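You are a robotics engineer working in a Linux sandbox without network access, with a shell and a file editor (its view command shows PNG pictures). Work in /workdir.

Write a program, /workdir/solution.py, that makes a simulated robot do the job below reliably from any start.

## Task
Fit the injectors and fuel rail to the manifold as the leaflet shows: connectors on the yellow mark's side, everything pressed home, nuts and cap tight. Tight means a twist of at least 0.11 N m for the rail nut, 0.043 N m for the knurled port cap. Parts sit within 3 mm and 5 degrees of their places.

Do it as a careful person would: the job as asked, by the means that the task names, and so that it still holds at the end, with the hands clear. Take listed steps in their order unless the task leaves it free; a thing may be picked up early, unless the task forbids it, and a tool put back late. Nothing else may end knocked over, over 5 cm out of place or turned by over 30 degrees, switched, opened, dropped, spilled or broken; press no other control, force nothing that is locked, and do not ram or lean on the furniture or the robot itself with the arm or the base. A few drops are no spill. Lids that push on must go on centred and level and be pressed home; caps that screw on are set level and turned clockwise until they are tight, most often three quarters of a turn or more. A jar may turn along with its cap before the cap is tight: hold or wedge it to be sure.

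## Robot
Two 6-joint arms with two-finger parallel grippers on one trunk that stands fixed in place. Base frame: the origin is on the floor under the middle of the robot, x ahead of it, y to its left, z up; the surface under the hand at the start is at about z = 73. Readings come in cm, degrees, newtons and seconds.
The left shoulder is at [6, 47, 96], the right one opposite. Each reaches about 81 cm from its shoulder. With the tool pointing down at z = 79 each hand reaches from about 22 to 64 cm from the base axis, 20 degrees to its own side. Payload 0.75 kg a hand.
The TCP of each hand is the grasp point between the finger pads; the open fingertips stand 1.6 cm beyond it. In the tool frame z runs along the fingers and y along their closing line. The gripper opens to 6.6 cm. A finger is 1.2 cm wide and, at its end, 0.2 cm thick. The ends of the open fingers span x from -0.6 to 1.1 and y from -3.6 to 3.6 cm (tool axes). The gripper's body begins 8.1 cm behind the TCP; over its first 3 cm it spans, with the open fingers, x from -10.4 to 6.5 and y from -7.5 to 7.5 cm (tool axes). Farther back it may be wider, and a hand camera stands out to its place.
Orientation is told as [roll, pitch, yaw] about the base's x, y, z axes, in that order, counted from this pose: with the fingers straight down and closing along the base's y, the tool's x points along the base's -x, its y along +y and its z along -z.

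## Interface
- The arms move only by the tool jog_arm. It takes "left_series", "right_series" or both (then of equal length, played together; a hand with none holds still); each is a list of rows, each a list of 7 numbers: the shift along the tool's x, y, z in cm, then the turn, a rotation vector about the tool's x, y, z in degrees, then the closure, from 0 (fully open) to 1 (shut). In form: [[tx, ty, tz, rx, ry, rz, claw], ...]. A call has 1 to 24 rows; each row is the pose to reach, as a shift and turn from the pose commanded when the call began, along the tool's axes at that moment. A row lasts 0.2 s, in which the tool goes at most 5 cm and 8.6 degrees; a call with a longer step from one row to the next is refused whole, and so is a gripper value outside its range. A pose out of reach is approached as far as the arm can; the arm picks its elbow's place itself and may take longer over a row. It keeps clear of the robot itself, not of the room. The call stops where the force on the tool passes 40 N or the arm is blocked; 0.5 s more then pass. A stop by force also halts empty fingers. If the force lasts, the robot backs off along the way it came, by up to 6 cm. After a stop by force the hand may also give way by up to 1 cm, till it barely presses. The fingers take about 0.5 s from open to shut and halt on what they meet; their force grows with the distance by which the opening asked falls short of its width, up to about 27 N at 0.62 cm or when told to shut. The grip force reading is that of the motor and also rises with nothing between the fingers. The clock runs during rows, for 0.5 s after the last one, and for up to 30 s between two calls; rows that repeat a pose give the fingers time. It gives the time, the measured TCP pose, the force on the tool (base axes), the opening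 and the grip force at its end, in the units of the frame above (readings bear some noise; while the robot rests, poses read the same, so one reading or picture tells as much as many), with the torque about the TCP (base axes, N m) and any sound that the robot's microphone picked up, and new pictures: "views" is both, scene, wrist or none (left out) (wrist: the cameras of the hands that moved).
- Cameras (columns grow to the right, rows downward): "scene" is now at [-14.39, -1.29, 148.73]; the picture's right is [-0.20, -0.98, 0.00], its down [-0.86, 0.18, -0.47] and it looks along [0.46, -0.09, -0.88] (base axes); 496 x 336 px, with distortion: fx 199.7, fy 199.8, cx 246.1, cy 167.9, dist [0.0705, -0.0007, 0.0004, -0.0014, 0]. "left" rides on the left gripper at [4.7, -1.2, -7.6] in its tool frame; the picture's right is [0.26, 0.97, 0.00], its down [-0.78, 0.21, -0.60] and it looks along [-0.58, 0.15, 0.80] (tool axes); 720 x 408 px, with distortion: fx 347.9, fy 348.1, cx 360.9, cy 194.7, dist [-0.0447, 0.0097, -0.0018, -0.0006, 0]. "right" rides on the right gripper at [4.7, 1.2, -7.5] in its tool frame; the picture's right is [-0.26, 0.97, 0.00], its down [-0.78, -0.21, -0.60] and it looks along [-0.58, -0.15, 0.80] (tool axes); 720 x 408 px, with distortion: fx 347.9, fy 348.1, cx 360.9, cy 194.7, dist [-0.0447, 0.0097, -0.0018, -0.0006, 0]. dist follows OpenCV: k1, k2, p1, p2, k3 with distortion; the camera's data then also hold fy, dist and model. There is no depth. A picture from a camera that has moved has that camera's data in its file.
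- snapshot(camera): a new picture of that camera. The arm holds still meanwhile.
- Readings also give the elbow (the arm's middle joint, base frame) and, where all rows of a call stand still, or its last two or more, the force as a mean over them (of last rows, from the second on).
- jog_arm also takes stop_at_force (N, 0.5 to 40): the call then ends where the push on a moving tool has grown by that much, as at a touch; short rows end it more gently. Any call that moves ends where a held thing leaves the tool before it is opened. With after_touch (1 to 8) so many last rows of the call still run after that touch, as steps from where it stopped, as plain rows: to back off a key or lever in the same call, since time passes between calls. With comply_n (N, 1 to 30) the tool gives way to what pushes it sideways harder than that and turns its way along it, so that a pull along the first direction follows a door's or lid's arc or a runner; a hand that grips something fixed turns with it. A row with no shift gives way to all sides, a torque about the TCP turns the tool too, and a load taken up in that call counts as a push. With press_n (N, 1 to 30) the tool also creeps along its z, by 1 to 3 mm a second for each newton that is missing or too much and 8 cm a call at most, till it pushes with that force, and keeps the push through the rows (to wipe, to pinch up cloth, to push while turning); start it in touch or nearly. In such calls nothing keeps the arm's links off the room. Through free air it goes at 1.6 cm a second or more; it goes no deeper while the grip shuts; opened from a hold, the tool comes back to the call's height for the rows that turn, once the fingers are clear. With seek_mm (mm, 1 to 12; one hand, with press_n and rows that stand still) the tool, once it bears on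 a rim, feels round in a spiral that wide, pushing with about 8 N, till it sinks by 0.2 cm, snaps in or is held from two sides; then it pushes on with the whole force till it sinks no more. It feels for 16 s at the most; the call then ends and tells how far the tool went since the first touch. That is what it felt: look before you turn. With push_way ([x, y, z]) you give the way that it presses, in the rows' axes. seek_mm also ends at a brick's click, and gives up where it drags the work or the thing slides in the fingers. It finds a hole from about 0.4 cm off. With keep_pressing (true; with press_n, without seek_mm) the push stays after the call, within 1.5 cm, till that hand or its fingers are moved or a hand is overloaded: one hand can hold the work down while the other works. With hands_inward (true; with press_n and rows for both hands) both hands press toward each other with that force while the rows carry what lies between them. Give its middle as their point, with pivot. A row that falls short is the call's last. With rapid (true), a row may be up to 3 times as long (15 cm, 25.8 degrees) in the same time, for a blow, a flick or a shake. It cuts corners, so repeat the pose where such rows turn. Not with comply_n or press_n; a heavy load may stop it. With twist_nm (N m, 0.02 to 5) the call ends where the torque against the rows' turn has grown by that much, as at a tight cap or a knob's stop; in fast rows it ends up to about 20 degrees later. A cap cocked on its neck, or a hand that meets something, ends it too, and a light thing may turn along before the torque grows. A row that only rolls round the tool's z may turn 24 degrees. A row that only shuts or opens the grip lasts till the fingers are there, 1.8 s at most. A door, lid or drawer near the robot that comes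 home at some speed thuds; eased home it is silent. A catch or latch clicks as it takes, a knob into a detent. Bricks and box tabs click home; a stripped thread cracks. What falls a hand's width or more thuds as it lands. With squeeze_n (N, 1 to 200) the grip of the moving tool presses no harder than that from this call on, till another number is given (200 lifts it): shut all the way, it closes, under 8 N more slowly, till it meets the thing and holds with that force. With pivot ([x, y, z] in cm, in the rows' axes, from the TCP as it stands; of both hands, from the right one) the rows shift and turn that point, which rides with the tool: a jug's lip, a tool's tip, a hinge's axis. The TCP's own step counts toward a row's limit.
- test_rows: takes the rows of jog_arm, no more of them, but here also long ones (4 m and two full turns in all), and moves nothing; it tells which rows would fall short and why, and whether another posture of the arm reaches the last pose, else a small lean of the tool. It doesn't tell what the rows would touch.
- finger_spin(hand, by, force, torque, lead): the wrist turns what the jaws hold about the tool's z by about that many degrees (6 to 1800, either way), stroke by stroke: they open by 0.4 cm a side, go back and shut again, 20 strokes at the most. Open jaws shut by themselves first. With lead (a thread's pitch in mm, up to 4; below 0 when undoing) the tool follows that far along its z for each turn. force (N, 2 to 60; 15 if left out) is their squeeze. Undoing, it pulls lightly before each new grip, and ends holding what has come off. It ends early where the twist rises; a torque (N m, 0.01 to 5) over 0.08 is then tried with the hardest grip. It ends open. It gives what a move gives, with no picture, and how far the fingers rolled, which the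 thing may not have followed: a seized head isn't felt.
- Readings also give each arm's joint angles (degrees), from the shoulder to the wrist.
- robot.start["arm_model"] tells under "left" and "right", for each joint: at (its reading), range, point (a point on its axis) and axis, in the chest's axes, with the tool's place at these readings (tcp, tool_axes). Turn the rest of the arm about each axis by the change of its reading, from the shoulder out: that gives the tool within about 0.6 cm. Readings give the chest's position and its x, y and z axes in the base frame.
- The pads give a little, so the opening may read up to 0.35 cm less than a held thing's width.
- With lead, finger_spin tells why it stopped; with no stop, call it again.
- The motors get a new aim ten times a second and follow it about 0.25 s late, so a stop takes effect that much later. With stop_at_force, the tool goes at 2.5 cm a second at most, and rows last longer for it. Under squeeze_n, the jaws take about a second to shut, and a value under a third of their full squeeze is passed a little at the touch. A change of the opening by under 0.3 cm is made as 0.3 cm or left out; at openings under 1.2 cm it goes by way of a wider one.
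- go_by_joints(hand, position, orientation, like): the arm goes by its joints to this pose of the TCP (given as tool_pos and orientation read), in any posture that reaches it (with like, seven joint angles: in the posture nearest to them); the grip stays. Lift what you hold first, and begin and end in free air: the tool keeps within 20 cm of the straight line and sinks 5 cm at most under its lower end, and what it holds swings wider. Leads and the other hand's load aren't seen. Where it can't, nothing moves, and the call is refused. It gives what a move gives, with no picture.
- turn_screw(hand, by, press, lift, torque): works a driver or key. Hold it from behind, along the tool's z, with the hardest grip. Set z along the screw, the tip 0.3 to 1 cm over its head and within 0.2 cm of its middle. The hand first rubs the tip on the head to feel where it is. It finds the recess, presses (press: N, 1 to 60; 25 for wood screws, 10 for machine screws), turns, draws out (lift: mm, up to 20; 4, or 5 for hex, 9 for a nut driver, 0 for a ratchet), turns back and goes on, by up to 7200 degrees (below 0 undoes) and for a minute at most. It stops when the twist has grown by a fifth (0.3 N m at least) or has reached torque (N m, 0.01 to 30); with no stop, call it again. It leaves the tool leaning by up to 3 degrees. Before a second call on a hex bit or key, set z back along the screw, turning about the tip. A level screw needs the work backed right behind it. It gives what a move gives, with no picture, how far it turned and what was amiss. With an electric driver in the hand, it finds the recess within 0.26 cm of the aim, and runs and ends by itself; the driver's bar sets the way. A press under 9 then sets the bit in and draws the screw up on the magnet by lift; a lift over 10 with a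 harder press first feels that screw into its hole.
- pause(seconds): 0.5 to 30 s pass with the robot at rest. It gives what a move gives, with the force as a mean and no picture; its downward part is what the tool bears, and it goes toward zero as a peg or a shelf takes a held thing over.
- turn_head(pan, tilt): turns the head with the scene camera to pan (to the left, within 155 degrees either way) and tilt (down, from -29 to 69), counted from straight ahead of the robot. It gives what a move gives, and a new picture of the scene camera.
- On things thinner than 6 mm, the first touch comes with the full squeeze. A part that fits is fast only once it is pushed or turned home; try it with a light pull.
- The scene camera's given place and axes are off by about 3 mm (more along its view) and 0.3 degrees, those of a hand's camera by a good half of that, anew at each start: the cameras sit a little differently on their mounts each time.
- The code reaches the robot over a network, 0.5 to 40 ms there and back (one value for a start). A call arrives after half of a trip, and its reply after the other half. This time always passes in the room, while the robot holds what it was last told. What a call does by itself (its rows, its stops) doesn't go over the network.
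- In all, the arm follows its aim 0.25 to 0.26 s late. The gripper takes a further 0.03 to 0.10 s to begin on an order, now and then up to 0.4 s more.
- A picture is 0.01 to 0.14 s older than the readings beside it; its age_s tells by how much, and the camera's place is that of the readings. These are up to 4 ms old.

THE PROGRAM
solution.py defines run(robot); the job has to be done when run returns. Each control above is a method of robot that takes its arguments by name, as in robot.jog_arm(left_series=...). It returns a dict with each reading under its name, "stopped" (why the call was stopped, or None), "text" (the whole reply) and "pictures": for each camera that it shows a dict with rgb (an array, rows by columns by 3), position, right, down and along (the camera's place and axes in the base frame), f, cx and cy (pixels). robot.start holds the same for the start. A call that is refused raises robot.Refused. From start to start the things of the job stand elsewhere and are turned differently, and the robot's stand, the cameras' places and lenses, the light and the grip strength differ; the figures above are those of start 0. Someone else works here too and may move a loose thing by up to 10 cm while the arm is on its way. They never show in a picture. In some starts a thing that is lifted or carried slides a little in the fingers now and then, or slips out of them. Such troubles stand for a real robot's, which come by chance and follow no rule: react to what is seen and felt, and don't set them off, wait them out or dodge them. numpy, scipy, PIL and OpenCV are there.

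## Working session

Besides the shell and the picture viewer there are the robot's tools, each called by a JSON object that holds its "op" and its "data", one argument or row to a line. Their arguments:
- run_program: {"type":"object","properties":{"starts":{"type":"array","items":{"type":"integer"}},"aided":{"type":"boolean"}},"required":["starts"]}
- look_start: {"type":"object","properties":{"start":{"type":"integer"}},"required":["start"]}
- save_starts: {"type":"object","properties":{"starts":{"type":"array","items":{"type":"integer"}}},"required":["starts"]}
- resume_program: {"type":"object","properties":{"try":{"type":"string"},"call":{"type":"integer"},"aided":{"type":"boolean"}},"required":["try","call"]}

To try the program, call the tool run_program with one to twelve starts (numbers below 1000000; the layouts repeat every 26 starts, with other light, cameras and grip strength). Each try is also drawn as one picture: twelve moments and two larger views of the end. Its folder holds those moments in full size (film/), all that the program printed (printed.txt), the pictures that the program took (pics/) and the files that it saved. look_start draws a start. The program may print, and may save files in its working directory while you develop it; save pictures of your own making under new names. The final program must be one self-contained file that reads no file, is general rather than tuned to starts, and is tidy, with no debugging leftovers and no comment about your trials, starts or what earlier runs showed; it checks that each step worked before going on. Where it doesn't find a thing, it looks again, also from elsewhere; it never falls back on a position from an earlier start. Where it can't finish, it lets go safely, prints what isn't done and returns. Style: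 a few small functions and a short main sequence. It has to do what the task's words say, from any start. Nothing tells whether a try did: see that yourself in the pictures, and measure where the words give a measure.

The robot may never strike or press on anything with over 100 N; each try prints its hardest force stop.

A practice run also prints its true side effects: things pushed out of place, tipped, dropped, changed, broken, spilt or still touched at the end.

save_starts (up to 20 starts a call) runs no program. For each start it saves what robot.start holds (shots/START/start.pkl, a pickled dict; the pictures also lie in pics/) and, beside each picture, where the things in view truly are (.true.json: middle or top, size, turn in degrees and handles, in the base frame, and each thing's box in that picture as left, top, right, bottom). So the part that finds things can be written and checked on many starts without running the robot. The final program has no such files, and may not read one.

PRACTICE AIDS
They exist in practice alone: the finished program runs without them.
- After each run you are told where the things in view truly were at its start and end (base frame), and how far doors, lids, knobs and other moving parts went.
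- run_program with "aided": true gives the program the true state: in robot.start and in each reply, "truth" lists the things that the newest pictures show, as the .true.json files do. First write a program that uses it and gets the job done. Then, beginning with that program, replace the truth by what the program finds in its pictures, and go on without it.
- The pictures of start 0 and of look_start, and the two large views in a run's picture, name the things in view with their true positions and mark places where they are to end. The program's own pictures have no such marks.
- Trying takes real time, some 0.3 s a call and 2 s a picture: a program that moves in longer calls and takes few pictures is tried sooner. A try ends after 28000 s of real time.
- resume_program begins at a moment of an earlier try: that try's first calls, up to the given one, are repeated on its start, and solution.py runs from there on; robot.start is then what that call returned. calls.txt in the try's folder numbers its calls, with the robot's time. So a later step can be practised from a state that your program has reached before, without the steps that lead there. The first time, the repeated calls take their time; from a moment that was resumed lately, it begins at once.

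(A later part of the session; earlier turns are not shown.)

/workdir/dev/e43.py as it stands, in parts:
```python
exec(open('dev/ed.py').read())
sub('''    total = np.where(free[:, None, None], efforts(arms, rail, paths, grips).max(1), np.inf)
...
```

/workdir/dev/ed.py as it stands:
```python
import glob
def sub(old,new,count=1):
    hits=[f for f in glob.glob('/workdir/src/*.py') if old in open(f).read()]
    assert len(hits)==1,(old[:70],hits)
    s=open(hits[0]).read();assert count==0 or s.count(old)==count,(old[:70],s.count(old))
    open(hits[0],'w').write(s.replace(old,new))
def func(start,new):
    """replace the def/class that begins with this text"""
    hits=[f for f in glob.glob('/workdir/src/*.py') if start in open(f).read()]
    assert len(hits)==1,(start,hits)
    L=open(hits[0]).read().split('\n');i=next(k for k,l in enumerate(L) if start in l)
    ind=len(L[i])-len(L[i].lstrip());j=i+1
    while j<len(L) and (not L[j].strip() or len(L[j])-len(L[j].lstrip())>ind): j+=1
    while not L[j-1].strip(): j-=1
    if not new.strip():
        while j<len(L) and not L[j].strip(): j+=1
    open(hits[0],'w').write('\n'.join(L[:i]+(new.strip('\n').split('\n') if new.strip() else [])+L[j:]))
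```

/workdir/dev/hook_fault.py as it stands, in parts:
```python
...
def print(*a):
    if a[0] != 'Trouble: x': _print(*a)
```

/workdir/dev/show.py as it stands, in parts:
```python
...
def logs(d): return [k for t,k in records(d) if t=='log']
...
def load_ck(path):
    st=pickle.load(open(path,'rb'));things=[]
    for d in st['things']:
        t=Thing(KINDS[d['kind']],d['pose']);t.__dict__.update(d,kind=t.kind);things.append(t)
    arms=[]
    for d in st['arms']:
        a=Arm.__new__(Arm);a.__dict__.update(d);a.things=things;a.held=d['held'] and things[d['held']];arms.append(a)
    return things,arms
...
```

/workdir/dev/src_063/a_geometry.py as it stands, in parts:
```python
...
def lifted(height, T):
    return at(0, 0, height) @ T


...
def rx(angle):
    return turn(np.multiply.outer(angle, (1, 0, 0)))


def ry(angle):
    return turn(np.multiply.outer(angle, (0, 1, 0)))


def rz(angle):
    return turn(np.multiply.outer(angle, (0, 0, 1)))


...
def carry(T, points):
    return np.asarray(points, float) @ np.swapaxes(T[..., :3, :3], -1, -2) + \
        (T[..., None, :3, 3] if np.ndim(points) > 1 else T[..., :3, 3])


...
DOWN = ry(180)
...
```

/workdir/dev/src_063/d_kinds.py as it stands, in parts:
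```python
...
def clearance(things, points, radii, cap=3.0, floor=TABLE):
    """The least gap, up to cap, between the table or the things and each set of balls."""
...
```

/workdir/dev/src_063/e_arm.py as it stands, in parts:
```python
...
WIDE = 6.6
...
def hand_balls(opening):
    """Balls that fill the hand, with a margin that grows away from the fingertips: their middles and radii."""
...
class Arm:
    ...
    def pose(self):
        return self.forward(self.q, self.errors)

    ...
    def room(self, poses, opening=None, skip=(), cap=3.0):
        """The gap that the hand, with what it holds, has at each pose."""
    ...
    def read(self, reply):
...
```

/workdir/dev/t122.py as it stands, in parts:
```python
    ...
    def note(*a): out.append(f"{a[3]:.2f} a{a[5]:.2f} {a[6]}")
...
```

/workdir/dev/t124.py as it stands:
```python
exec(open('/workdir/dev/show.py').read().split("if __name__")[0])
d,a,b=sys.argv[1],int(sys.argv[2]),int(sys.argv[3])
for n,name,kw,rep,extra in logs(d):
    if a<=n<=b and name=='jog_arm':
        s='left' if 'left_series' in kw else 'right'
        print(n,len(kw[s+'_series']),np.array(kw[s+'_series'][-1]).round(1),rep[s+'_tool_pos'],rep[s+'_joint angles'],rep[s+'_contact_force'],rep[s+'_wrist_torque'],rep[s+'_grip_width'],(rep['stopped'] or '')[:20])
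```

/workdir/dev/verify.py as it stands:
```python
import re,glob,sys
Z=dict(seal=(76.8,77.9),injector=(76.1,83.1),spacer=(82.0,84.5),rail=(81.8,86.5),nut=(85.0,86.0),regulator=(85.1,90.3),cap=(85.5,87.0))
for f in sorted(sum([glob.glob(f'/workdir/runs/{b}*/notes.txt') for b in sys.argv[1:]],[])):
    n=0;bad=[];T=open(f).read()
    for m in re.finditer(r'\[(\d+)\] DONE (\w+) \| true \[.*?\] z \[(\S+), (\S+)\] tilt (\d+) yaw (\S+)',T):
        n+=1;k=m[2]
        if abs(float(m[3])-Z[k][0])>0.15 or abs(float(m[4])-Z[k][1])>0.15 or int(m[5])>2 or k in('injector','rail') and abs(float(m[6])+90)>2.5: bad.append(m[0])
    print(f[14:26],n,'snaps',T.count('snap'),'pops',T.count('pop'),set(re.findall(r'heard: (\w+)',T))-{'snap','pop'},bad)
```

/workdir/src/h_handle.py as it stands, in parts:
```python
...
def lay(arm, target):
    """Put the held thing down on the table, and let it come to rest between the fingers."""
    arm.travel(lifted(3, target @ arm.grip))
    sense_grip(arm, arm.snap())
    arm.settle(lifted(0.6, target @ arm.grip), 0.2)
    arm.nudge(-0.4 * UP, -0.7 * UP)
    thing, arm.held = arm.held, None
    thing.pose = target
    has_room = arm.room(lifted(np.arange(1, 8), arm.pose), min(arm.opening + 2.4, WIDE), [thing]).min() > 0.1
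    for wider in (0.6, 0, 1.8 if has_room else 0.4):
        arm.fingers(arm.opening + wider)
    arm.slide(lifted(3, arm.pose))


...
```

{"op": "run_program", "data": {
  "starts": [221,222,223,224,225,226,227,229,230,231,232],
  "aided": true
}}

```text
start 221: the program ran to its end; ended at 2798 s after 1820 calls; force stops 0; side effects: none; picture: runs/064_start221/film.png
truly, at the start (base frame, cm): orange injector seal middle [55.3, 18.9, 73.5], turned 106.0 degrees; orange injector seal middle [54.1, 1.4, 73.5], turned 72.0 degrees; orange injector seal middle [29.7, 6.2, 73.5], turned -22.0 degrees; rail spacer middle [35.9, -22.2, 74.2], turned -13.0 degrees; rail spacer middle [30.0, -50.0, 74.2], turned 80.0 degrees; red fuel rail middle [29.7, -24.1, 75.3], turned -90.0 degrees; tested injector middle [41.2, 9.2, 74.1], turned -64.0 degrees; tested injector middle [46.4, -8.3, 74.5], turned 94.0 degrees; tested injector middle [55.0, 26.2, 73.9], turned 90.0 degrees; tested injector middle [37.5, 12.1, 73.8], turned 78.0 degrees; rail nut middle [23.6, -32.8, 73.5], turned 21.0 degrees; rail nut middle [54.9, -29.0, 73.5], turned 99.0 degrees; pressure regulator middle [37.1, -1.3, 75.1], turned 126.0 degrees; knurled port cap middle [35.3, -49.8, 73.8], turned -116.0 degrees; drilled board middle [48.0, 7.5, 74.2], turned -90.0 degrees
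truly, at the end (base frame, cm): orange injector seal middle [41.5, -13.1, 77.4], turned -46.0 degrees; orange injector seal middle [41.5, -21.1, 77.4], turned -8.0 degrees; orange injector seal middle [41.5, -29.0, 77.4], turned -150.0 degrees; red fuel rail middle [43.6, -24.1, 84.2], turned -90.0 degrees; tested injector middle [40.5, -21.0, 79.6], turned -90.0 degrees; tested injector middle [40.5, -13.0, 79.6], turned -90.0 degrees; tested injector middle [40.5, -37.0, 79.6], turned -90.0 degrees; tested injector middle [40.5, -29.0, 79.6], turned -89.0 degrees; pressure regulator middle [41.5, -39.3, 87.7], turned 167.0 degrees
Trouble: the seal is no longer where it was
All parts are fitted.

start 222: the program ran to its end; ended at 2599 s after 1664 calls; force stops 0; side effects: none; picture: runs/064_start222/film.png
truly, at the start (base frame, cm): orange injector seal middle [41.0, 34.1, 73.5], turned 58.0 degrees; orange injector seal middle [39.9, 47.3, 73.5], turned -19.0 degrees; orange injector seal middle [39.9, 30.1, 73.5], turned -161.0 degrees; rail spacer middle [51.3, -31.4, 74.2], turned -86.0 degrees; rail spacer middle [38.1, -19.3, 74.2], turned 10.0 degrees; red fuel rail middle [30.1, -11.9, 75.3], turned 90.0 degrees; tested injector middle [63.8, 48.3, 73.9], turned 145.0 degrees; tested injector middle [35.7, 10.7, 73.9], turned 161.0 degrees; tested injector middle [55.8, 27.6, 73.9], turned 172.0 degrees; tested injector middle [34.4, 40.8, 73.9], turned 55.0 degrees; rail nut middle [59.4, 8.5, 73.5], turned 114.0 degrees; rail nut middle [42.7, -29.3, 73.5], turned -44.0 degrees; pressure regulator middle [57.4, 22.6, 75.1], turned 114.0 degrees; knurled port cap middle [44.5, -39.9, 73.8], turned 107.0 degrees; drilled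 board middle [48.0, 37.5, 74.2], turned -90.0 degrees; leaflet middle [73.6, -4.8, 86.3], turned -94.0 degrees
truly, at the end (base frame, cm): orange injector seal middle [41.5, 17.0, 77.4], turned -101.0 degrees; red fuel rail middle [43.7, 5.9, 84.2], turned -90.0 degrees; tested injector middle [40.5, 17.0, 79.6], turned -90.0 degrees; tested injector middle [40.5, -7.0, 79.6], turned -90.0 degrees; tested injector middle [40.5, 9.0, 79.6], turned -90.0 degrees; rail nut middle [45.7, 13.0, 85.5], turned 100.0 degrees; pressure regulator middle [41.5, -9.3, 87.7], turned 120.0 degrees; knurled port cap middle [41.6, 19.3, 86.3], turned 85.0 degrees; drilled board middle [48.0, 37.5, 74.2], turned -90.0 degrees
All parts are fitted.

start 223: the program ran to its end; ended at 3488 s after 2231 calls; force stops 0; side effects: none; picture: runs/064_start223/film.png
truly, at the start (base frame, cm): orange injector seal middle [55.2, 22.9, 73.5], turned 60.0 degrees; orange injector seal middle [44.2, 16.8, 73.5], turned -160.0 degrees; orange injector seal middle [54.7, 38.7, 73.5], turned 71.0 degrees; rail spacer middle [67.9, -42.3, 74.2], turned 13.0 degrees; rail spacer middle [46.8, -35.6, 74.2], turned -43.0 degrees; red fuel rail middle [43.7, -3.1, 75.3], turned -92.0 degrees; tested injector middle [45.0, 42.7, 73.9], turned 100.0 degrees; tested injector middle [53.2, 31.8, 73.9], turned -85.0 degrees; tested injector middle [65.5, 50.3, 73.9], turned 130.0 degrees; tested injector middle [48.3, 23.4, 73.9], turned -115.0 degrees; rail nut middle [37.0, -22.1, 73.5], turned -41.0 degrees; pressure regulator middle [70.0, 27.3, 75.1], turned -147.0 degrees; knurled port cap middle [52.2, -11.8, 73.8], turned 146.0 degrees
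truly, at the end (base frame, cm): red fuel rail middle [58.6, 0.9, 84.2], turned -90.0 degrees; tested injector middle [55.5, 12.0, 79.6], turned -91.0 degrees; tested injector middle [55.5, -12.0, 79.6], turned -88.0 degrees; rail nut middle [60.7, 8.0, 85.5], turned -146.0 degrees; pressure regulator middle [56.4, -14.3, 87.7], turned -158.0 degrees; knurled port cap middle [56.5, 14.3, 86.3], turned -77.0 degrees
Trouble: there is no way to get hold of the injector
Trouble: the fingers missed the nut
All parts are fitted.

start 224: the program ran to its end; ended at 2590 s after 1652 calls; force stops 0; side effects: none; picture: runs/064_start224/film.png
truly, at the start (base frame, cm): orange injector seal middle [35.3, 25.8, 73.5], turned 10.0 degrees; orange injector seal middle [41.4, 14.6, 73.5], turned -172.0 degrees; orange injector seal middle [36.5, 8.6, 73.5], turned -34.0 degrees; orange injector seal middle [35.2, 15.3, 73.5], turned -38.0 degrees; rail spacer middle [24.0, -10.9, 74.2], turned 121.0 degrees; rail spacer middle [31.9, -27.7, 74.2], turned 24.0 degrees; red fuel rail middle [29.7, -4.1, 75.3], turned -90.0 degrees; tested injector middle [35.4, 34.2, 73.9], turned -103.0 degrees; tested injector middle [28.7, 18.8, 73.9], turned 153.0 degrees; tested injector middle [71.1, 29.9, 73.9], turned 132.0 degrees; tested injector middle [26.4, 29.6, 73.9], turned 61.0 degrees; rail nut middle [35.5, -0.2, 73.5], turned 156.0 degrees; rail nut middle [25.4, -23.5, 73.5], turned -66.0 degrees; pressure regulator middle [39.8, 17.0, 75.0], turned 162.0 degrees; knurled port cap middle [42.8, -24.9, 73.8], turned 28.0 degrees; drilled board middle [48.0, 27.5, 74.2], turned -90.0 degrees
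truly, at the end (base frame, cm): orange injector seal middle [41.5, -1.0, 77.4], turned -91.0 degrees; orange injector seal middle [41.5, 7.0, 77.3], turned 132.0 degrees; rail spacer middle [45.7, 3.0, 83.3], turned 15.0 degrees; red fuel rail middle [43.6, -4.2, 84.2], turned -90.0 degrees; tested injector middle [40.5, -9.0, 79.6], turned -89.0 degrees; tested injector middle [40.5, -1.0, 79.6], turned -90.0 degrees; tested injector middle [40.5, -17.0, 79.6], turned -91.0 degrees; tested injector middle [40.5, 7.0, 79.6], turned -90.0 degrees; rail nut middle [45.7, 3.0, 85.5], turned -134.0 degrees; pressure regulator middle [41.5, -19.3, 87.7], turned -45.0 degrees; knurled port cap middle [41.5, 9.3, 86.3], turned 45.0 degrees
All parts are fitted.

start 225: the program ran to its end; ended at 3016 s after 1953 calls; force stops 1, the hardest at 55 N; side effects: none; picture: runs/064_start225/film.png
truly, at the start (base frame, cm): orange injector seal middle [53.6, 12.5, 73.5], turned -17.0 degrees; orange injector seal middle [24.9, 50.3, 73.5], turned 141.0 degrees; orange injector seal middle [32.4, 23.7, 73.5], turned 93.0 degrees; orange injector seal middle [37.0, 44.5, 73.5], turned -155.0 degrees; rail spacer middle [55.0, -11.7, 74.2], turned -96.0 degrees; rail spacer middle [40.2, -24.7, 74.2], turned 26.0 degrees; red fuel rail middle [23.5, -3.8, 75.3], turned 87.0 degrees; tested injector middle [57.4, 27.2, 73.9], turned -103.0 degrees; tested injector middle [48.8, 51.8, 73.9], turned 123.0 degrees; tested injector middle [28.5, 33.7, 73.9], turned 62.0 degrees; tested injector middle [32.5, -3.1, 74.2], turned 162.0 degrees; rail nut middle [42.4, -33.7, 73.5], turned -7.0 degrees; rail nut middle [35.1, -37.6, 73.5], turned -28.0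 degrees; pressure regulator middle [35.6, 23.1, 75.1], turned 4.0 degrees; knurled port cap middle [39.7, -18.1, 73.8], turned 140.0 degrees; drilled board middle [43.0, 32.5, 74.2], turned -90.0 degrees
truly, at the end (base frame, cm): orange injector seal middle [36.5, 11.9, 77.3], turned -43.0 degrees; red fuel rail middle [38.6, 0.9, 84.2], turned -90.0 degrees; tested injector middle [35.5, -4.0, 79.6], turned -91.0 degrees; tested injector middle [35.5, -12.0, 79.6], turned -89.0 degrees; tested injector middle [35.5, 4.0, 79.6], turned -91.0 degrees; tested injector middle [35.5, 12.0, 79.6], turned -91.0 degrees; pressure regulator middle [36.4, -14.3, 87.7], turned 136.0 degrees; knurled port cap middle [36.5, 14.3, 86.3], turned -50.0 degrees; drilled board middle [43.0, 32.5, 74.2], turned -90.0 degrees
Trouble: the injector has slid too far in the fingers
Trouble: the right arm fell short of its goal
Trouble: the right hand is held up
Trouble: the right hand is held up
All parts are fitted.

start 226: the program ran to its end; ended at 2852 s after 1769 calls; force stops 0; side effects: none; picture: runs/064_start226/film.png
truly, at the start (base frame, cm): orange injector seal middle [38.9, 15.6, 73.5], turned -135.0 degrees; orange injector seal middle [46.1, 23.9, 73.5], turned -44.0 degrees; orange injector seal middle [44.6, 30.4, 73.5], turned -112.0 degrees; orange injector seal middle [40.8, 3.6, 73.5], turned -154.0 degrees; rail spacer middle [38.4, 8.7, 74.2], turned -156.0 degrees; rail spacer middle [42.5, -20.5, 74.2], turned -100.0 degrees; red fuel rail middle [34.3, -12.4, 75.3], turned -89.0 degrees; tested injector middle [33.9, 33.4, 73.9], turned 158.0 degrees; tested injector middle [31.2, 12.1, 73.9], turned 9.0 degrees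; tested injector middle [31.3, 22.9, 73.9], turned 178.0 degrees; tested injector middle [55.9, 18.0, 74.1], turned 82.0 degrees; rail nut middle [59.4, -36.5, 73.5], turned -17.0 degrees; rail nut middle [53.5, -26.5, 73.5], turned 79.0 degrees; pressure regulator middle [46.0, 36.5, 75.1], turned -150.0 degrees; knurled port cap middle [60.2, -4.3, 73.8], turned -179.0 degrees; drilled board middle [53.0, 32.5, 74.2], turned -90.0 degrees
truly, at the end (base frame, cm): orange injector seal middle [46.5, 12.0, 77.4], turned 153.0 degrees; rail spacer middle [50.6, 8.0, 83.3], turned -163.0 degrees; red fuel rail middle [48.6, 0.9, 84.2], turned -90.0 degrees; tested injector middle [45.5, 12.0, 79.6], turned -92.0 degrees; tested injector middle [45.5, -4.0, 79.6], turned -91.0 degrees; tested injector middle [45.5, -12.0, 79.6], turned -90.0 degrees; tested injector middle [45.5, 4.0, 79.6], turned -90.0 degrees; rail nut middle [50.7, 8.0, 85.5], turned 154.0 degrees; pressure regulator middle [46.4, -14.3, 87.7], turned 136.0 degrees; knurled port cap middle [46.5, 14.3, 86.3], turned 75.0 degrees; drilled board middle [53.0, 32.5, 74.2], turned -90.0 degrees
All parts are fitted.

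start 227: the program ran to its end; ended at 2732 s after 1703 calls; force stops 0; side effects: none; picture: runs/064_start227/film.png
truly, at the start (base frame, cm): orange injector seal middle [64.5, 29.3, 73.5], turned -123.0 degrees; orange injector seal middle [30.1, 12.7, 73.5], turned 171.0 degrees; orange injector seal middle [41.1, -0.5, 73.5], turned 76.0 degrees; orange injector seal middle [36.5, 34.2, 73.5], turned 65.0 degrees; rail spacer middle [30.1, -34.7, 74.2], turned 170.0 degrees; rail spacer middle [47.0, -36.4, 74.2], turned -56.0 degrees; red fuel rail middle [33.0, -14.9, 75.3], turned -97.0 degrees; tested injector middle [68.9, 20.2, 73.9], turned -163.0 degrees; tested injector middle [39.8, 19.8, 73.9], turned -3.0 degrees; tested injector middle [60.6, 14.3, 73.9], turned -43.0 degrees; tested injector middle [44.5, 28.3, 73.9], turned 88.0 degrees; rail nut middle [57.1, -32.8, 73.5], turned -37.0 degrees; rail nut middle [61.3, -15.7, 73.5], turned 19.0 degrees; pressure regulator middle [51.4, 39.1, 75.1], turned -28.0 degrees; knurled port cap middle [41.4, -25.8, 73.8], turned 22.0 degrees; drilled board middle [53.0, 22.5, 74.2], turned -90.0 degrees
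truly, at the end (base frame, cm): orange injector seal middle [46.5, 2.0, 77.4], turned 73.0 degrees; red fuel rail middle [48.6, -9.1, 84.2], turned -90.0 degrees; tested injector middle [45.5, -14.0, 79.6], turned -89.0 degrees; tested injector middle [45.5, 2.0, 79.6], turned -89.0 degrees; tested injector middle [45.5, -6.0, 79.6], turned -90.0 degrees; tested injector middle [45.5, -22.0, 79.6], turned -90.0 degrees; rail nut middle [50.7, -2.0, 85.5], turned 72.0 degrees; pressure regulator middle [46.5, -24.3, 87.7], turned -160.0 degrees; knurled port cap middle [46.5, 4.3, 86.3], turned -149.0 degrees
All parts are fitted.

start 229: the program ran to its end; ended at 3276 s after 2112 calls; force stops 1, the hardest at 49 N; side effects: none; picture: runs/064_start229/film.png
truly, at the start (base frame, cm): orange injector seal middle [43.7, 27.1, 73.5], turned 104.0 degrees; orange injector seal middle [63.6, 24.7, 73.5], turned 154.0 degrees; orange injector seal middle [59.4, 16.9, 73.5], turned 107.0 degrees; orange injector seal middle [45.9, 21.9, 73.5], turned -152.0 degrees; rail spacer middle [64.0, -16.5, 74.2], turned -43.0 degrees; rail spacer middle [35.6, -16.3, 74.2], turned -108.0 degrees; red fuel rail middle [35.5, 3.9, 75.3], turned 84.0 degrees; tested injector middle [39.4, 34.2, 73.9], turned -38.0 degrees; tested injector middle [65.0, 31.3, 73.9], turned -103.0 degrees; tested injector middle [61.2, 40.1, 73.9], turned -144.0 degrees; tested injector middle [47.3, 9.0, 73.9], turned 101.0 degrees; rail nut middle [70.4, -29.4, 73.5], turned -37.0 degrees; rail nut middle [44.0, -36.8, 73.5], turned 103.0 degrees; pressure regulator middle [59.4, 11.0, 75.1], turned 81.0 degrees; drilled board middle [53.0, 22.5, 74.2], turned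 -90.0 degrees
truly, at the end (base frame, cm): red fuel rail middle [48.6, -9.1, 84.2], turned -90.0 degrees; tested injector middle [45.5, -22.0, 79.6], turned -91.0 degrees; tested injector middle [45.5, 2.0, 79.6], turned -89.0 degrees; tested injector middle [45.5, -6.0, 79.6], turned -89.0 degrees; tested injector middle [45.5, -14.0, 79.6], turned -90.0 degrees; rail nut middle [50.7, -2.0, 85.5], turned -104.0 degrees; pressure regulator middle [46.5, -24.3, 87.7], turned -119.0 degrees; knurled port cap middle [46.5, 4.3, 86.3], turned -107.0 degrees
Trouble: the rail does not go into its seat
Trouble: the nut slipped from the fingers
All parts are fitted.

start 230: the program ran to its end; ended at 2569 s after 1611 calls; force stops 0; side effects: none; picture: runs/064_start230/film.png
truly, at the start (base frame, cm): orange injector seal middle [33.5, 18.5, 73.5], turned -29.0 degrees; orange injector seal middle [63.7, 31.0, 73.5], turned 113.0 degrees; orange injector seal middle [36.6, 24.0, 73.5], turned -154.0 degrees; orange injector seal middle [63.0, 18.0, 73.5], turned -165.0 degrees; rail spacer middle [30.9, -27.3, 74.2], turned -131.0 degrees; rail spacer middle [41.6, -30.3, 74.2], turned 55.0 degrees; red fuel rail middle [29.5, -4.1, 75.3], turned -89.0 degrees; tested injector middle [52.2, 30.0, 77.1], turned -119.0 degrees; tested injector middle [58.5, 43.5, 73.9], turned 40.0 degrees; tested injector middle [35.5, 3.3, 73.9], turned -38.0 degrees; tested injector middle [29.1, 34.3, 73.9], turned 111.0 degrees; rail nut middle [52.3, -28.1, 73.5], turned -103.0 degrees; rail nut middle [53.0, -24.3, 73.5], turned -97.0 degrees; pressure regulator middle [43.5, 14.9, 75.1], turned -172.0 degrees; knurled port cap middle [58.6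, -18.0, 73.8], turned -172.0 degrees; drilled board middle [49.6, 28.2, 74.2], turned -92.0 degrees
truly, at the end (base frame, cm): orange injector seal middle [41.5, -1.0, 77.4], turned -117.0 degrees; orange injector seal middle [41.5, 7.0, 77.3], turned 130.0 degrees; rail spacer middle [45.7, 3.0, 83.3], turned -146.0 degrees; red fuel rail middle [43.6, -4.1, 84.2], turned -90.0 degrees; tested injector middle [40.5, -17.0, 79.6], turned -90.0 degrees; tested injector middle [40.5, 7.0, 79.6], turned -92.0 degrees; tested injector middle [40.5, -9.0, 79.6], turned -91.0 degrees; tested injector middle [40.5, -1.0, 79.6], turned -90.0 degrees; rail nut middle [45.7, 3.0, 85.5], turned 59.0 degrees; pressure regulator middle [41.5, -19.3, 87.7], turned 120.0 degrees; knurled port cap middle [41.5, 9.3, 86.3], turned 93.0 degrees
All parts are fitted.

start 231: the program ran to its end; ended at 2870 s after 1807 calls; force stops 0; side effects: none; picture: runs/064_start231/film.png
truly, at the start (base frame, cm): orange injector seal middle [42.4, 33.8, 73.5], turned -174.0 degrees; orange injector seal middle [71.8, 35.6, 73.5], turned -56.0 degrees; orange injector seal middle [74.5, 28.6, 73.5], turned 56.0 degrees; orange injector seal middle [32.1, 26.1, 73.5], turned 115.0 degrees; rail spacer middle [29.6, 6.4, 74.2], turned 47.0 degrees; rail spacer middle [41.6, -28.4, 74.2], turned 97.0 degrees; red fuel rail middle [40.4, 3.3, 75.3], turned -96.0 degrees; tested injector middle [47.5, 34.9, 73.9], turned -15.0 degrees; tested injector middle [34.7, 43.3, 73.9], turned 0.0 degrees; tested injector middle [47.5, 28.8, 73.9], turned 171.0 degrees; tested injector middle [53.2, 52.1, 73.9], turned -129.0 degrees; rail nut middle [31.8, -22.1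, 73.5], turned 0.0 degrees; rail nut middle [39.2, -24.1, 73.5], turned -65.0 degrees; pressure regulator middle [38.6, 30.4, 75.1], turned -131.0 degrees; knurled port cap middle [61.9, -28.7, 73.8], turned -54.0 degrees; drilled board middle [53.0, 32.5, 74.2], turned -90.0 degrees
truly, at the end (base frame, cm): orange injector seal middle [46.5, 12.0, 77.3], turned 77.0 degrees; orange injector seal middle [46.5, 4.0, 77.4], turned -89.0 degrees; rail spacer middle [50.7, 8.0, 83.3], turned 149.0 degrees; red fuel rail middle [48.7, 0.8, 84.2], turned -90.0 degrees; tested injector middle [45.5, -12.0, 79.6], turned -90.0 degrees; tested injector middle [45.5, 4.0, 79.6], turned -92.0 degrees; tested injector middle [45.5, 12.0, 79.6], turned -89.0 degrees; rail nut middle [50.7, 8.0, 85.5], turned -142.0 degrees; pressure regulator middle [46.4, -14.3, 87.7], turned -179.0 degrees; knurled port cap middle [46.6, 14.3, 86.3], turned 43.0 degrees
Trouble: the injector is no longer where it was
Trouble: the injector slipped from the fingers
Trouble: the regulator slipped from the fingers
All parts are fitted.

start 232: the program ran to its end; ended at 2570 s after 1641 calls; force stops 0; side effects: none; picture: runs/064_start232/film.png
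truly, at the start (base frame, cm): orange injector seal middle [54.6, 24.1, 73.5], turned 166.0 degrees; orange injector seal middle [57.5, -19.1, 73.5], turned 97.0 degrees; orange injector seal middle [25.3, -28.0, 73.5], turned 135.0 degrees; orange injector seal middle [42.7, -5.1, 73.5], turned 79.0 degrees; rail spacer middle [30.4, -48.1, 74.2], turned -50.0 degrees; rail spacer middle [43.1, -45.1, 74.2], turned -78.0 degrees; red fuel rail middle [38.1, -24.9, 75.3], turned -95.0 degrees; tested injector middle [36.9, 6.1, 73.9], turned -22.0 degrees; tested injector middle [37.6, 18.3, 73.9], turned -34.0 degrees; tested injector middle [29.2, 16.8, 73.9], turned -27.0 degrees; tested injector middle [61.8, -4.8, 73.9], turned 29.0 degrees; rail nut middle [37.1, -47.1, 73.5], turned -46.0 degrees; rail nut middle [56.7, -25.9, 73.5], turned -158.0 degrees; pressure regulator middle [38.5, -3.4, 75.1], turned 101.0 degrees; knurled port cap middle [45.9, -59.2, 73.8], turned -177.0 degrees; drilled board middle [48.0, 7.5, 74.2], turned -90.0 degrees
truly, at the end (base frame, cm): orange injector seal middle [41.5, -29.0, 77.4], turned 39.0 degrees; orange injector seal middle [41.5, -21.0, 77.4], turned -165.0 degrees; orange injector seal middle [41.5, -13.0, 77.4], turned 38.0 degrees; red fuel rail middle [43.6, -24.1, 84.2], turned -90.0 degrees; tested injector middle [40.5, -13.0, 79.6], turned -92.0 degrees; tested injector middle [40.5, -37.0, 79.6], turned -90.0 degrees; tested injector middle [40.5, -29.0, 79.6], turned -90.0 degrees; tested injector middle [40.5, -21.0, 79.6], turned -90.0 degrees; pressure regulator middle [41.5, -39.3, 87.7], turned -96.0 degrees; knurled port cap middle [41.5, -10.7, 86.3], turned 6.0 degrees
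All parts are fitted.
```

```bash
cd /workdir; python3 dev/verify.py 056 064 | cut -c1-200; grep -c FAULT runs/064*/notes.txt | cut -d: -f2 | tr '\n' ' '; echo; grep -E "wriggle|too wide|SHORT" runs/064*/notes.txt | cut -c10-90 | head -20; for s in 225 229; do echo == $s; grep -B6 -A3 "passed its limit" runs/064_start$s/notes.txt | grep -v manifold| cut -c1-170; done
```

```text
056_start201 15 snaps 5 pops 0 set() ['[197] DONE seal | true [46.5, 2.0] z [76.8, 78.1] tilt 6 yaw 77']
056_start207 15 snaps 5 pops 0 set() []
056_start212 15 snaps 5 pops 0 set() []
056_start213 15 snaps 5 pops 0 set() ['[184] DONE seal | true [56.5, 4.0] z [76.8, 78.0] tilt 3 yaw 74']
056_start214 15 snaps 5 pops 0 set() []
056_start215 15 snaps 5 pops 0 set() []
056_start216 15 snaps 5 pops 0 set() []
056_start217 15 snaps 5 pops 0 set() ['[192] DONE seal | true [56.5, 2.0] z [76.8, 78.0] tilt 3 yaw 86']
056_start218 15 snaps 5 pops 0 set() []
056_start219 15 snaps 5 pops 0 set() ['[389] DONE seal | true [41.5, -19.0] z [76.8, 78.0] tilt 3 yaw -28']
056_start220 15 snaps 5 pops 0 set() ['[257] DONE seal | true [41.4, -21.0] z [76.7, 78.3] tilt 11 yaw -107', '[497] DONE seal | true [41.4, -37.0] z [76.8, 77.9] tilt 180 yaw -136']
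056_start223 0 snaps 0 pops 0 set() []
064_start221 15 snaps 5 pops 0 set() []
064_start222 15 snaps 5 pops 0 set() ['[212] DONE seal | true [41.5, 1.0] z [76.8, 78.1] tilt 5 yaw -17', '[344] DONE seal | true [41.5, 9.0] z [76.7, 78.2] tilt 8 yaw 132']
064_start223 15 snaps 5 pops 0 set() ['[181] DONE seal | true [56.5, -4.0] z [76.8, 78.0] tilt 4 yaw -138', '[410] DONE seal | true [56.4, -12.0] z [76.7, 78.4] tilt 15 yaw -100']
064_start224 15 snaps 5 pops 0 set() []
064_start225 15 snaps 5 pops 0 set() ['[364] DONE seal | true [36.5, -12.0] z [76.8, 78.1] tilt 5 yaw -146']
064_start226 15 snaps 5 pops 0 set() []
064_start227 15 snaps 5 pops 0 set() []
064_start229 15 snaps 5 pops 0 set() ['[315] DONE seal | true [46.5, -6.1] z [76.8, 78.0] tilt 3 yaw -93']
064_start230 15 snaps 5 pops 0 set() []
064_start231 15 snaps 5 pops 0 set() ['[279] DONE seal | true [46.5, -4.0] z [76.8, 78.1] tilt 5 yaw -116', '[423] DONE seal | true [46.5, -12.0] z [76.8, 78.1] tilt 4 yaw -87']
064_start232 15 snaps 5 pops 0 set() []
12 9 18 7 14 6 10 19 12 12 12 
start223/notes.txt:[1934] too wide 2.37
== 225
[555]    in hand 7 | true [35.5, -3.9] z [78.2, 85.5] tilt 6 yaw -74 mine-true [ 0.3  0.6 -0.1]
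[555] TROUBLE the injector has slid too far in the fingers
[555] CHECKPOINT trouble cpu 76
[560] SLID 0.65 [-0.07  0.01 -0.09] [0.51 0.74 6.7 ]
[560]    in hand 90 | true [29.3, -24.6] z [75.6, 78.3] tilt 88 yaw 139 mine-true [-0.8  1.   0.1]
[562] settle [0.08]
[566]    ! jog_arm stopped in row 1 (right hand): the force on the tool passed its limit at 55 N (the readings are from after the stop); 
[575] inspect injector [0.44] [54.34 26.39 73.71] 90.07 | true [57.4, 27.2] z [73.0, 74.7] tilt 90 yaw -103 mine-true [ 0.4  0.5 -0.2]
[575] plan injector left relay cost 0.14 5.03 pitch 90.0 top False hold w0.85s0.0
[578] hover 0.6 0.78 [-0.05  0.14 -0.01] [-0.4   0.03 -0.3 ]
== 229
[570] FAULT slide<settle<settle<hover
[570] TROUBLE x
[570] CHECKPOINT trouble cpu 75
[575] in hand 0.81 [0.01 0.01 0.01] [ 0.27  0.05 -0.65]
[575]    in hand 91 | true [31.1, -20.2] z [76.0, 77.9] tilt 91 yaw -36 mine-true [-0.4 -0.5  0. ]
[577] settle [0.03]
[581]    ! jog_arm stopped in row 1 (right hand): the force on the tool passed its limit at 49 N (the readings are from after the stop); 
[589] inspect injector [0.44] [39.58 30.34 73.86] 89.95 | true [39.4, 34.2] z [73.0, 74.7] tilt 90 yaw -38 mine-true [ 1.1 -0.6 -0. ]
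[589] plan injector left direct cost 0.28 1.37 pitch 52.5 top True hold w1.25s0.0
[593] hover 0.71 0.61 [ 0.03 -0.03 -0.03] [0.14 0.3  0.06]
```

```bash
cd /workdir && cat dev/endtilt.py | head -20; python3 dev/endtilt.py 056 064 | cut -c1-220; python3 dev/t124.py 064_start225 562 568 | cut -c1-190; python3 dev/t124.py 064_start229 577 583 | cut -c1-190; python3 dev/show.py 064_start225 560 full; cp v/o.jpg v/o1.jpg;  python3 dev/show.py 064_start229 575 full; python3 -c "
import cv2,numpy as np
cv2.imwrite('v/o.jpg',np.hstack([cv2.imread('v/o1.jpg'),cv2.imread('v/o.jpg')]))"
```

```text
exec(open('/workdir/dev/show.py').read().split("if __name")[0])
for d in sorted(sum([glob.glob(f'/workdir/runs/{b}*') for b in sys.argv[1:]],[])):
    last={}
    for n,nm,kw,rep,extra in logs(d.split('/')[-1]):
        for t in rep.get('truth',[]):
            if t['foot_top_z'][0]>75.9 and t['foot_top_z'][0]<86 and n>1000: last[t['name'].split()[-1],round(t['centre'][0]/2),round(t['centre'][1]/2+.25)]=(n,t['tilt'],t['foot_top_z'])
    N=max([v[0] for v in last.values()],default=0)
    print(d[14:],[(k[0][:3],v[1]) for k,v in sorted(last.items()) if v[0]>N-130 and v[1]>0], sorted({tuple(v[2]) for k,v in last.items() if k[0]=='seal'}))
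056_start201 [('sea', 1)] [(76.8, 77.9)]
056_start207 [] [(76.8, 77.9)]
056_start212 [('cap', 1)] [(76.8, 77.9)]
056_start213 [('sea', 1)] [(76.8, 77.9)]
056_start214 [] [(76.8, 77.9)]
056_start215 [('cap', 1), ('sea', 1)] [(76.8, 77.9)]
056_start216 [('cap', 1)] [(76.8, 77.9)]
056_start217 [] [(76.8, 77.9)]
056_start218 [('sea', 1)] [(76.8, 77.9)]
056_start219 [('sea', 1), ('sea', 1), ('sea', 1)] [(76.8, 77.9)]
056_start220 [('cap', 2), ('sea', 180)] [(76.8, 77.9)]
056_start223 [] []
064_start221 [] [(76.8, 77.9)]
064_start222 [('sea', 1), ('sea', 1)] [(76.8, 77.9)]
064_start223 [] [(76.8, 77.9)]
064_start224 [] [(76.8, 77.9)]
064_start225 [('sea', 1)] [(76.8, 77.9)]
064_start226 [] [(76.8, 77.9)]
064_start227 [('cap', 1)] [(76.8, 77.9)]
064_start229 [('cap', 1), ('sea', 1)] [(76.8, 77.9)]
064_start230 [('sea', 1)] [(76.8, 77.9)]
064_start231 [('sea', 1), ('sea', 1)] [(76.8, 77.9)]
064_start232 [] [(76.8, 77.9)]
562 4 [ 0.1 -0.   0.1  0.3  0.4 -0.3  1. ] [25.99, -27.25, 75.14] [19.7, 25.4, 0.0, 143.0, 80.3, 37.0, -117.1] [-4.3, -2.9, 5.0] [0.22, 0.15, 0.03] 1.22 
563 2 [ 0.3 -0.3  0.6  0.   0.   0.   1. ] [25.96, -27.17, 74.55] [19.9, 26.8, 0.0, 142.7, 81.8, 36.8, -118.7] [-4.5, -4.4, 10.3] [0.05, 0.02, 0.14] 1.22 
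564 4 [ 0.  -0.   0.   0.   0.   0.   0.7] [25.83, -27.06, 74.63] [20.1, 26.7, 0.0, 142.7, 81.6, 37.1, -118.1] [-6.9, -4.6, 15.7] [0.14, 0.18, 0.17] 1.72 
565 4 [ 0.  -0.   0.   0.   0.   0.   0.7] [25.83, -27.06, 74.63] [20.1, 26.7, 0.0, 142.7, 81.6, 37.1, -118.1] [-5.9, -4.8, 15.4] [0.18, 0.18, 0.13] 1.72 
566 4 [ 0.  -0.   0.   0.   0.   0.   0.5] [25.19, -26.74, 75.05] [20.5, 26.2, 0.0, 143.1, 80.8, 38.4, -116.4] [-2.8, -3.5, 8.4] [-0.42, -0.13, -0.2] 3.48 stopped in row 1 (ri
567 3 [-1.4  1.4 -2.6  0.5 -0.3 -0.3  0.5] [25.33, -26.85, 77.95] [20.6, 18.7, 0.0, 144.4, 73.9, 39.0, -107.6] [5.8, 3.4, -10.2] [-0.22, -0.19, -0.19] 3.64 
568 1 [-0.6  0.6 -1.2  0.5 -0.  -0.2  0.5] [25.36, -26.88, 79.43] [20.6, 14.9, 0.0, 144.7, 70.1, 39.8, -102.7] [6.3, 2.6, -8.5] [-0.18, -0.17, -0.21] 3.64 
577 4 [-0.  -0.   0.1  0.   0.2 -0.1  1. ] [30.25, -24.14, 75.23] [23.4, 27.2, 0.0, 135.9, 83.8, 34.9, -153.9] [-5.4, -3.6, 5.7] [0.25, 0.16, 0.19] 1.22 
578 2 [0.4 0.  0.6 0.  0.  0.  1. ] [30.3, -24.07, 74.61] [23.5, 28.6, 0.0, 135.5, 85.4, 34.7, -156.0] [-8.0, -7.2, 15.7] [-0.4, -0.08, 0.05] 1.22 
579 4 [-0.   0.   0.   0.   0.   0.   0.7] [30.5, -24.03, 74.63] [23.4, 28.6, 0.0, 135.2, 85.2, 34.6, -155.5] [-7.5, -4.8, 9.5] [0.1, 0.05, -0.05] 1.86 
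580 4 [-0.   0.   0.   0.   0.   0.   0.7] [30.5, -24.03, 74.63] [23.4, 28.6, 0.0, 135.2, 85.2, 34.6, -155.5] [-7.1, -3.7, 8.5] [0.12, 0.02, -0.06] 1.86 
581 4 [-0.   0.   0.   0.   0.   0.   0.5] [29.89, -24.1, 74.67] [23.5, 28.5, 0.0, 135.7, 84.2, 35.3, -154.8] [0.4, 0.9, -0.2] [-0.03, 0.03, 0.01] 3.05 stopped in row 1 (ri
582 3 [-2.1 -0.  -2.7  0.3 -0.2 -0.3  0.5] [30.17, -24.02, 77.74] [23.5, 21.9, 0.0, 136.3, 76.6, 36.0, -145.4] [7.2, 2.6, -10.2] [-0.15, -0.07, -0.17] 3.6 
583 15 [  8.9   6.4 -38.6  30.8  29.8  91.1   0. ] [27.31, -54.88, 102.66] [-20.3, -24.8, 0.0, 120.8, 0.0, 83.9, -24.6] [0.8, 0.5, -8.2] [0.03, -0.33, 0.02] 6.59 
```

View /workdir/v/o.jpg

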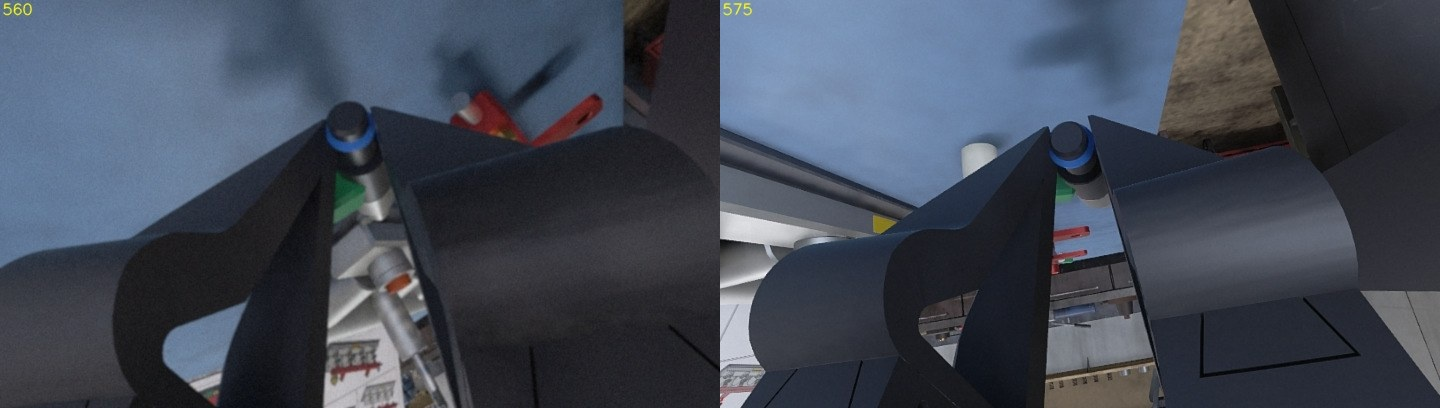

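```bash
cd /workdir && python3 - <<'E'
exec(open('dev/ed.py').read())
sub('''    has_room = arm.room(lifted(np.arange(1, 8), arm.pose), min(arm.opening + 2.4, WIDE), [thing]).min() > 0.1
    for wider in (0.6, 0, 1.8 if has_room else 0.4):
''','''    is_level = abs(arm.pose[2, 1]) < 0.1
    has_room = arm.room(lifted(np.arange(1, 8), arm.pose), min(arm.opening + 2.4, WIDE), [thing]).min() > 0.1
    note("lay", is_level, has_room, arm.pose[2, 1], arm.force)
    for wider in (0.6, 0, 1.8 if is_level and has_room else 0.4):
''')
E
python3 - <<'E'
exec(open('/workdir/dev/show.py').read().split("if __name__")[0])
for d,n0 in (('064_start225',565),('064_start229',580)):
    for n,name,kw,rep,extra in logs(d):
        if n==n0:
            r,p,y=rep['right_orientation'];print((rz(y)@ry(p)@rx(r)@DOWN)[2,:3].round(2))
E
grep -B8 -A8 "no way to get" runs/064_start223/notes.txt | grep -v -E "manifold|settle|CHECKP" | cut -c1-170; echo; grep -B32 "TROUBLE the rail does not" runs/064_start229/notes.txt | grep -E "lowered|   in hand|plan|TROUBLE"| cut -c1-150; echo; grep -B3 -A1 -E "TROUBLE the right" runs/064_start225/notes.txt | grep -v -E "manifold|CHECKP"| cut -c1-170
```

```text
[-0.43  0.42 -0.8 ]
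[-0.59 -0.03 -0.8 ]
[785]    in hand 90 | true [41.7, -41.1] z [75.5, 77.3] tilt 90 yaw -174 mine-true [0.3 0.1 0.1]
[786] TROUBLE x
[790] in hand 0.8 [ 0.01 -0.01  0.01] [-0.49  0.03  0.54]
[790]    in hand 90 | true [42.2, -44.4] z [76.0, 77.8] tilt 89 yaw 176 mine-true [ 0.1 -0.3  0.2]
[804] inspect injector [0.41] [66.53 54.23 73.84] 89.58 | true [65.5, 50.3] z [73.0, 74.7] tilt 90 yaw 130 mine-true [-0.8  0.9 -0. ]
[804] TROUBLE there is no way to get hold of the injector
[810] inspect injector [0.41] [66.51 54.23 73.88] 89.92 | true [65.5, 50.3] z [73.0, 74.7] tilt 90 yaw 130 mine-true [-0.8  0.9 -0. ]
[810] plan injector left relay cost 0.96 7.72 pitch 90.0 top False hold w0.85s0.0
[813] hover 0.6 0.58 [0.   0.05 0.04] [-0.18  0.27  0.14]
[816] hover 0.61 0.6 [-0.02  0.04  0.06] [ 0.35  0.02 -0.01]
[823] shut 0.78 32.8 [0.06 0.12 0.06] [-0.49  0.05 -0.1 ]
[826] in hand 0.71 [-0.01 -0.01  0.09] [-0.96  1.51 -3.39]

[1154] lowered [ 0.1  -0.02  1.68] [ 0.9 -0.2  8.9]
[1157]    in hand 4 | true [48.7, -9.0] z [83.6, 88.9] tilt 3 yaw -90 mine-true [-0.4 -0.5 -0.1]
[1162]    in hand 1 | true [48.7, -9.0] z [82.5, 88.5] tilt 4 yaw -91 mine-true [-0.4 -1.  -0.1]
[1162] lowered [ 0.01 -0.51  1.3 ] [-11.1 -11.3   6.3]
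[1165]    in hand 1 | true [48.7, -9.0] z [82.5, 88.5] tilt 4 yaw -91 mine-true [-0.4 -1.2 -0.1]
[1165] lowered [ 0.03 -0.68  1.31] [-8.2 -8.1 13.1]
[1168]    in hand 1 | true [48.8, -9.0] z [83.4, 89.5] tilt 4 yaw -91 mine-true [-0.4 -1.  -0.1]
[1177]    in hand 2 | true [48.9, -8.2] z [83.2, 88.6] tilt 6 yaw -91 mine-true [-0.4 -1.  -0.3]
[1177] lowered [0.13 0.31 1.69] [12.6 12.8 13.9]
[1180]    in hand 3 | true [48.9, -8.1] z [83.8, 89.3] tilt 6 yaw -91 mine-true [-0.4 -1.  -0.2]
[1188]    in hand 2 | true [48.7, -8.3] z [83.3, 88.6] tilt 4 yaw -91 mine-true [-0.4 -1.3 -0.2]
[1188] lowered [-0.02 -0.13  1.77] [10.6  9.4 14.4]
[1191]    in hand 2 | true [48.7, -8.2] z [84.1, 89.4] tilt 4 yaw -91 mine-true [-0.4 -1.2 -0.2]
[1200]    in hand 1 | true [48.7, -8.1] z [83.3, 88.6] tilt 5 yaw -91 mine-true [-0.4 -1.4 -0.3]
[1200] lowered [-0.02  0.01  1.69] [ 7.2  7.  13.8]
[1201] TROUBLE the rail does not go into its seat

[906] inspect injector [0.41] [ 31.01 -20.93  73.93] 90.08 | true [29.2, -24.6] z [73.0, 74.7] tilt 90 yaw 117 mine-true [-0.6  1.   0. ]
[906] plan injector right direct cost 2.48 1.91 pitch 60.0 top True hold w1.25s0.0
[907]    ! jog_arm right hand out of reach, approached as far as the arm can: row 5 (row 5: the arm would meet the robot's body; short by 0.5 cm and 8.0 degrees)
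[907] TROUBLE the right arm fell short of its goal
--
[919]    ! jog_arm right hand out of reach, approached as far as the arm can: row 2 (row 2: the arm would meet the robot's body; short by 1.1 cm and 1.0 degrees)
[920]    ! jog_arm right hand out of reach, approached as far as the arm can: row 2 (row 2: the arm would meet the robot's body; short by 1.4 cm and 1.0 degrees)
[921]    ! jog_arm right hand out of reach, approached as far as the arm can: row 1 (row 1: the arm would meet the robot's body; short by 0.3 cm and 1.0 degrees)
[921] TROUBLE the right hand is held up
--
[935]    ! jog_arm right hand out of reach, approached as far as the arm can: row 2 (row 2: the arm would meet the robot's body; short by 1.0 cm and 1.0 degrees)
[936]    ! jog_arm right hand out of reach, approached as far as the arm can: row 2 (row 2: the arm would meet the robot's body; short by 0.6 cm and 1.0 degrees)
[937]    ! jog_arm right hand out of reach, approached as far as the arm can: row 3 (row 3: the arm would meet the robot's body; short by 0.5 cm and 1.0 degrees)
[937] TROUBLE the right hand is held up
```

```bash
cd /workdir && python3 - <<'E'
exec(open('/workdir/dev/show.py').read().split("if __name__")[0])
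np.set_printoptions(precision=2,suppress=True,linewidth=200)
things,arms=load_ck('runs/064_start229/ck_570.pkl')
a=arms[1];a.sounds=[];held=a.held;a.held=None
L={n:rep for n,name,kw,rep,extra in logs('064_start229')}
for n in (577,578,580,581):
    a.read(dict(L[n],text=''));print(n,'tips',carry(a.pose,[(x,y*a.width/2,1.7) for x in (-0.1,0.87) for y in (1,-1)]).round(1).tolist())
print(a.pose)
a.read(dict(L[580],text=''))
for t in things:
    if t is not held:
        p,r=hand_balls(3.6);g=clearance([t],carry(lifted(np.arange(4),a.pose),p),r,floor=-99)
        if g.min()<3: print(t.kind.name,g,t.middle)
for n in (575,587,589):
    print(n,[(t['name'],t['centre'],t['yaw']) for t in L[n].get('truth',[]) if t['centre'][0]<40 and t['centre'][1]<10])
E
grep -E "inspect injector" runs/064_start229/notes.txt | cut -c1-140 | sed -n 1,9p
```

```text
577 tips [[29.6, -23.1, 74.3], [30.8, -23.0, 74.3], [29.6, -23.8, 73.7], [30.8, -23.8, 73.7]]
578 tips [[29.6, -23.0, 73.7], [30.8, -22.9, 73.6], [29.7, -23.8, 73.1], [30.9, -23.7, 73.1]]
580 tips [[29.5, -23.0, 73.7], [31.4, -22.9, 73.7], [29.6, -23.7, 73.1], [31.4, -23.6, 73.1]]
581 tips [[28.3, -23.1, 73.7], [31.3, -22.9, 73.7], [28.3, -23.9, 73.1], [31.4, -23.6, 73.1]]
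[[  0.05  -1.    -0.06  29.9 ]
 [ -0.79  -0.08   0.61 -24.1 ]
 [ -0.62   0.02  -0.79  74.99]
 [  0.     0.     0.     1.  ]]
base [3. 3. 3. 3.] [-6.   0.  88.5]
manifold [3. 3. 3. 3.] [ 50.34 -10.53  79.62]
leaflet [3. 3. 3. 3.] [73.45 -1.43 86.21]
rail [3. 3. 3. 3.] [35.59  3.62 75.3 ]
board [3. 3. 3. 3.] [53.37 21.92 74.17]
regulator [3. 3. 3. 3.] [45.31 15.09 75.02]
injector [3. 3. 3. 3.] [65.54 30.59 73.78]
injector [3. 3. 3. 3.] [61.88 39.37 73.81]
injector [3. 3. 3. 3.] [39.89 33.96 73.86]
seal [3. 3. 3. 3.] [ 46.28 -14.47  77.32]
seal [3. 3. 3. 3.] [46.4  -6.47 77.31]
seal [3. 3. 3. 3.] [ 46.15 -22.47  77.32]
seal [3. 3. 3. 3.] [46.53  1.53 77.31]
spacer [3. 3. 3. 3.] [ 63.84 -17.1   74.23]
spacer [3. 3. 3. 3.] [ 35.38 -16.57  74.23]
nut [3. 3. 3. 3.] [ 70.01 -30.1   73.58]
nut [3. 3. 3. 3.] [ 43.4  -37.25  73.47]
cap [3. 3. 3. 3.] [ 47.18 -31.01  73.72]
575 [('rail spacer', [35.6, -16.3, 74.2], -108.0), ('red fuel rail', [35.5, 3.9, 75.3], 84.0), ('tested injector', [31.1, -20.2, 77.0], -36.0)]
587 []
589 [('rail spacer', [35.6, -16.3, 74.2], -108.0), ('red fuel rail', [35.5, 3.9, 75.3], 84.0), ('tested injector', [31.4, -20.4, 73.9], 166.0)]
[515] inspect injector [0.35] [44.17 10.   73.76] 86.85 | true [47.3, 9.0] z [72.7, 75.1] tilt 86 yaw 101 mine-true [-0.4 -1.2 -0.1]
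[545] inspect injector [0.42] [30.79  9.6  73.89] 90.14 | true [31.8, 6.4] z [73.0, 74.7] tilt 90 yaw 161 mine-true [ 0.  -0.3 -0. ]
[589] inspect injector [0.44] [39.58 30.34 73.86] 89.95 | true [39.4, 34.2] z [73.0, 74.7] tilt 90 yaw -38 mine-true [ 1.1 -0.6 -0. ]
[620] inspect injector [0.49] [62.12 29.34 73.81] 89.81 | true [65.0, 31.3] z [73.0, 74.7] tilt 90 yaw -103 mine-true [ 0.6 -0.7 -0.1]
[649] inspect injector [0.45] [46.67 37.05 73.82] 89.88 | true [43.9, 40.3] z [73.0, 74.7] tilt 90 yaw 2 mine-true [ 0.9  0.  -0.1]
[719] inspect injector [0.07 0.47] [58.44 40.62 73.75] 90.03 | true [61.2, 40.1] z [73.0, 74.7] tilt 90 yaw -144 mine-true [ 0.1 -1.5 -0.2]
[749] inspect injector [0.44] [40.04 41.34 73.8 ] 89.95 | true [39.3, 38.1] z [73.0, 74.7] tilt 90 yaw 142 mine-true [ 0.  -0.1 -0.1]
[825] inspect injector [0.48] [ 29.76 -17.34  73.86] 89.85 | true [31.4, -20.4] z [73.0, 74.7] tilt 90 yaw 166 mine-true [-0.4 -0.4 -0. ]
[913] inspect injector [0.44] [45.32 31.19 73.86] 90.04 | true [42.5, 28.8] z [73.0, 74.7] tilt 90 yaw 104 mine-true [-0.1  0.1 -0. ]
```

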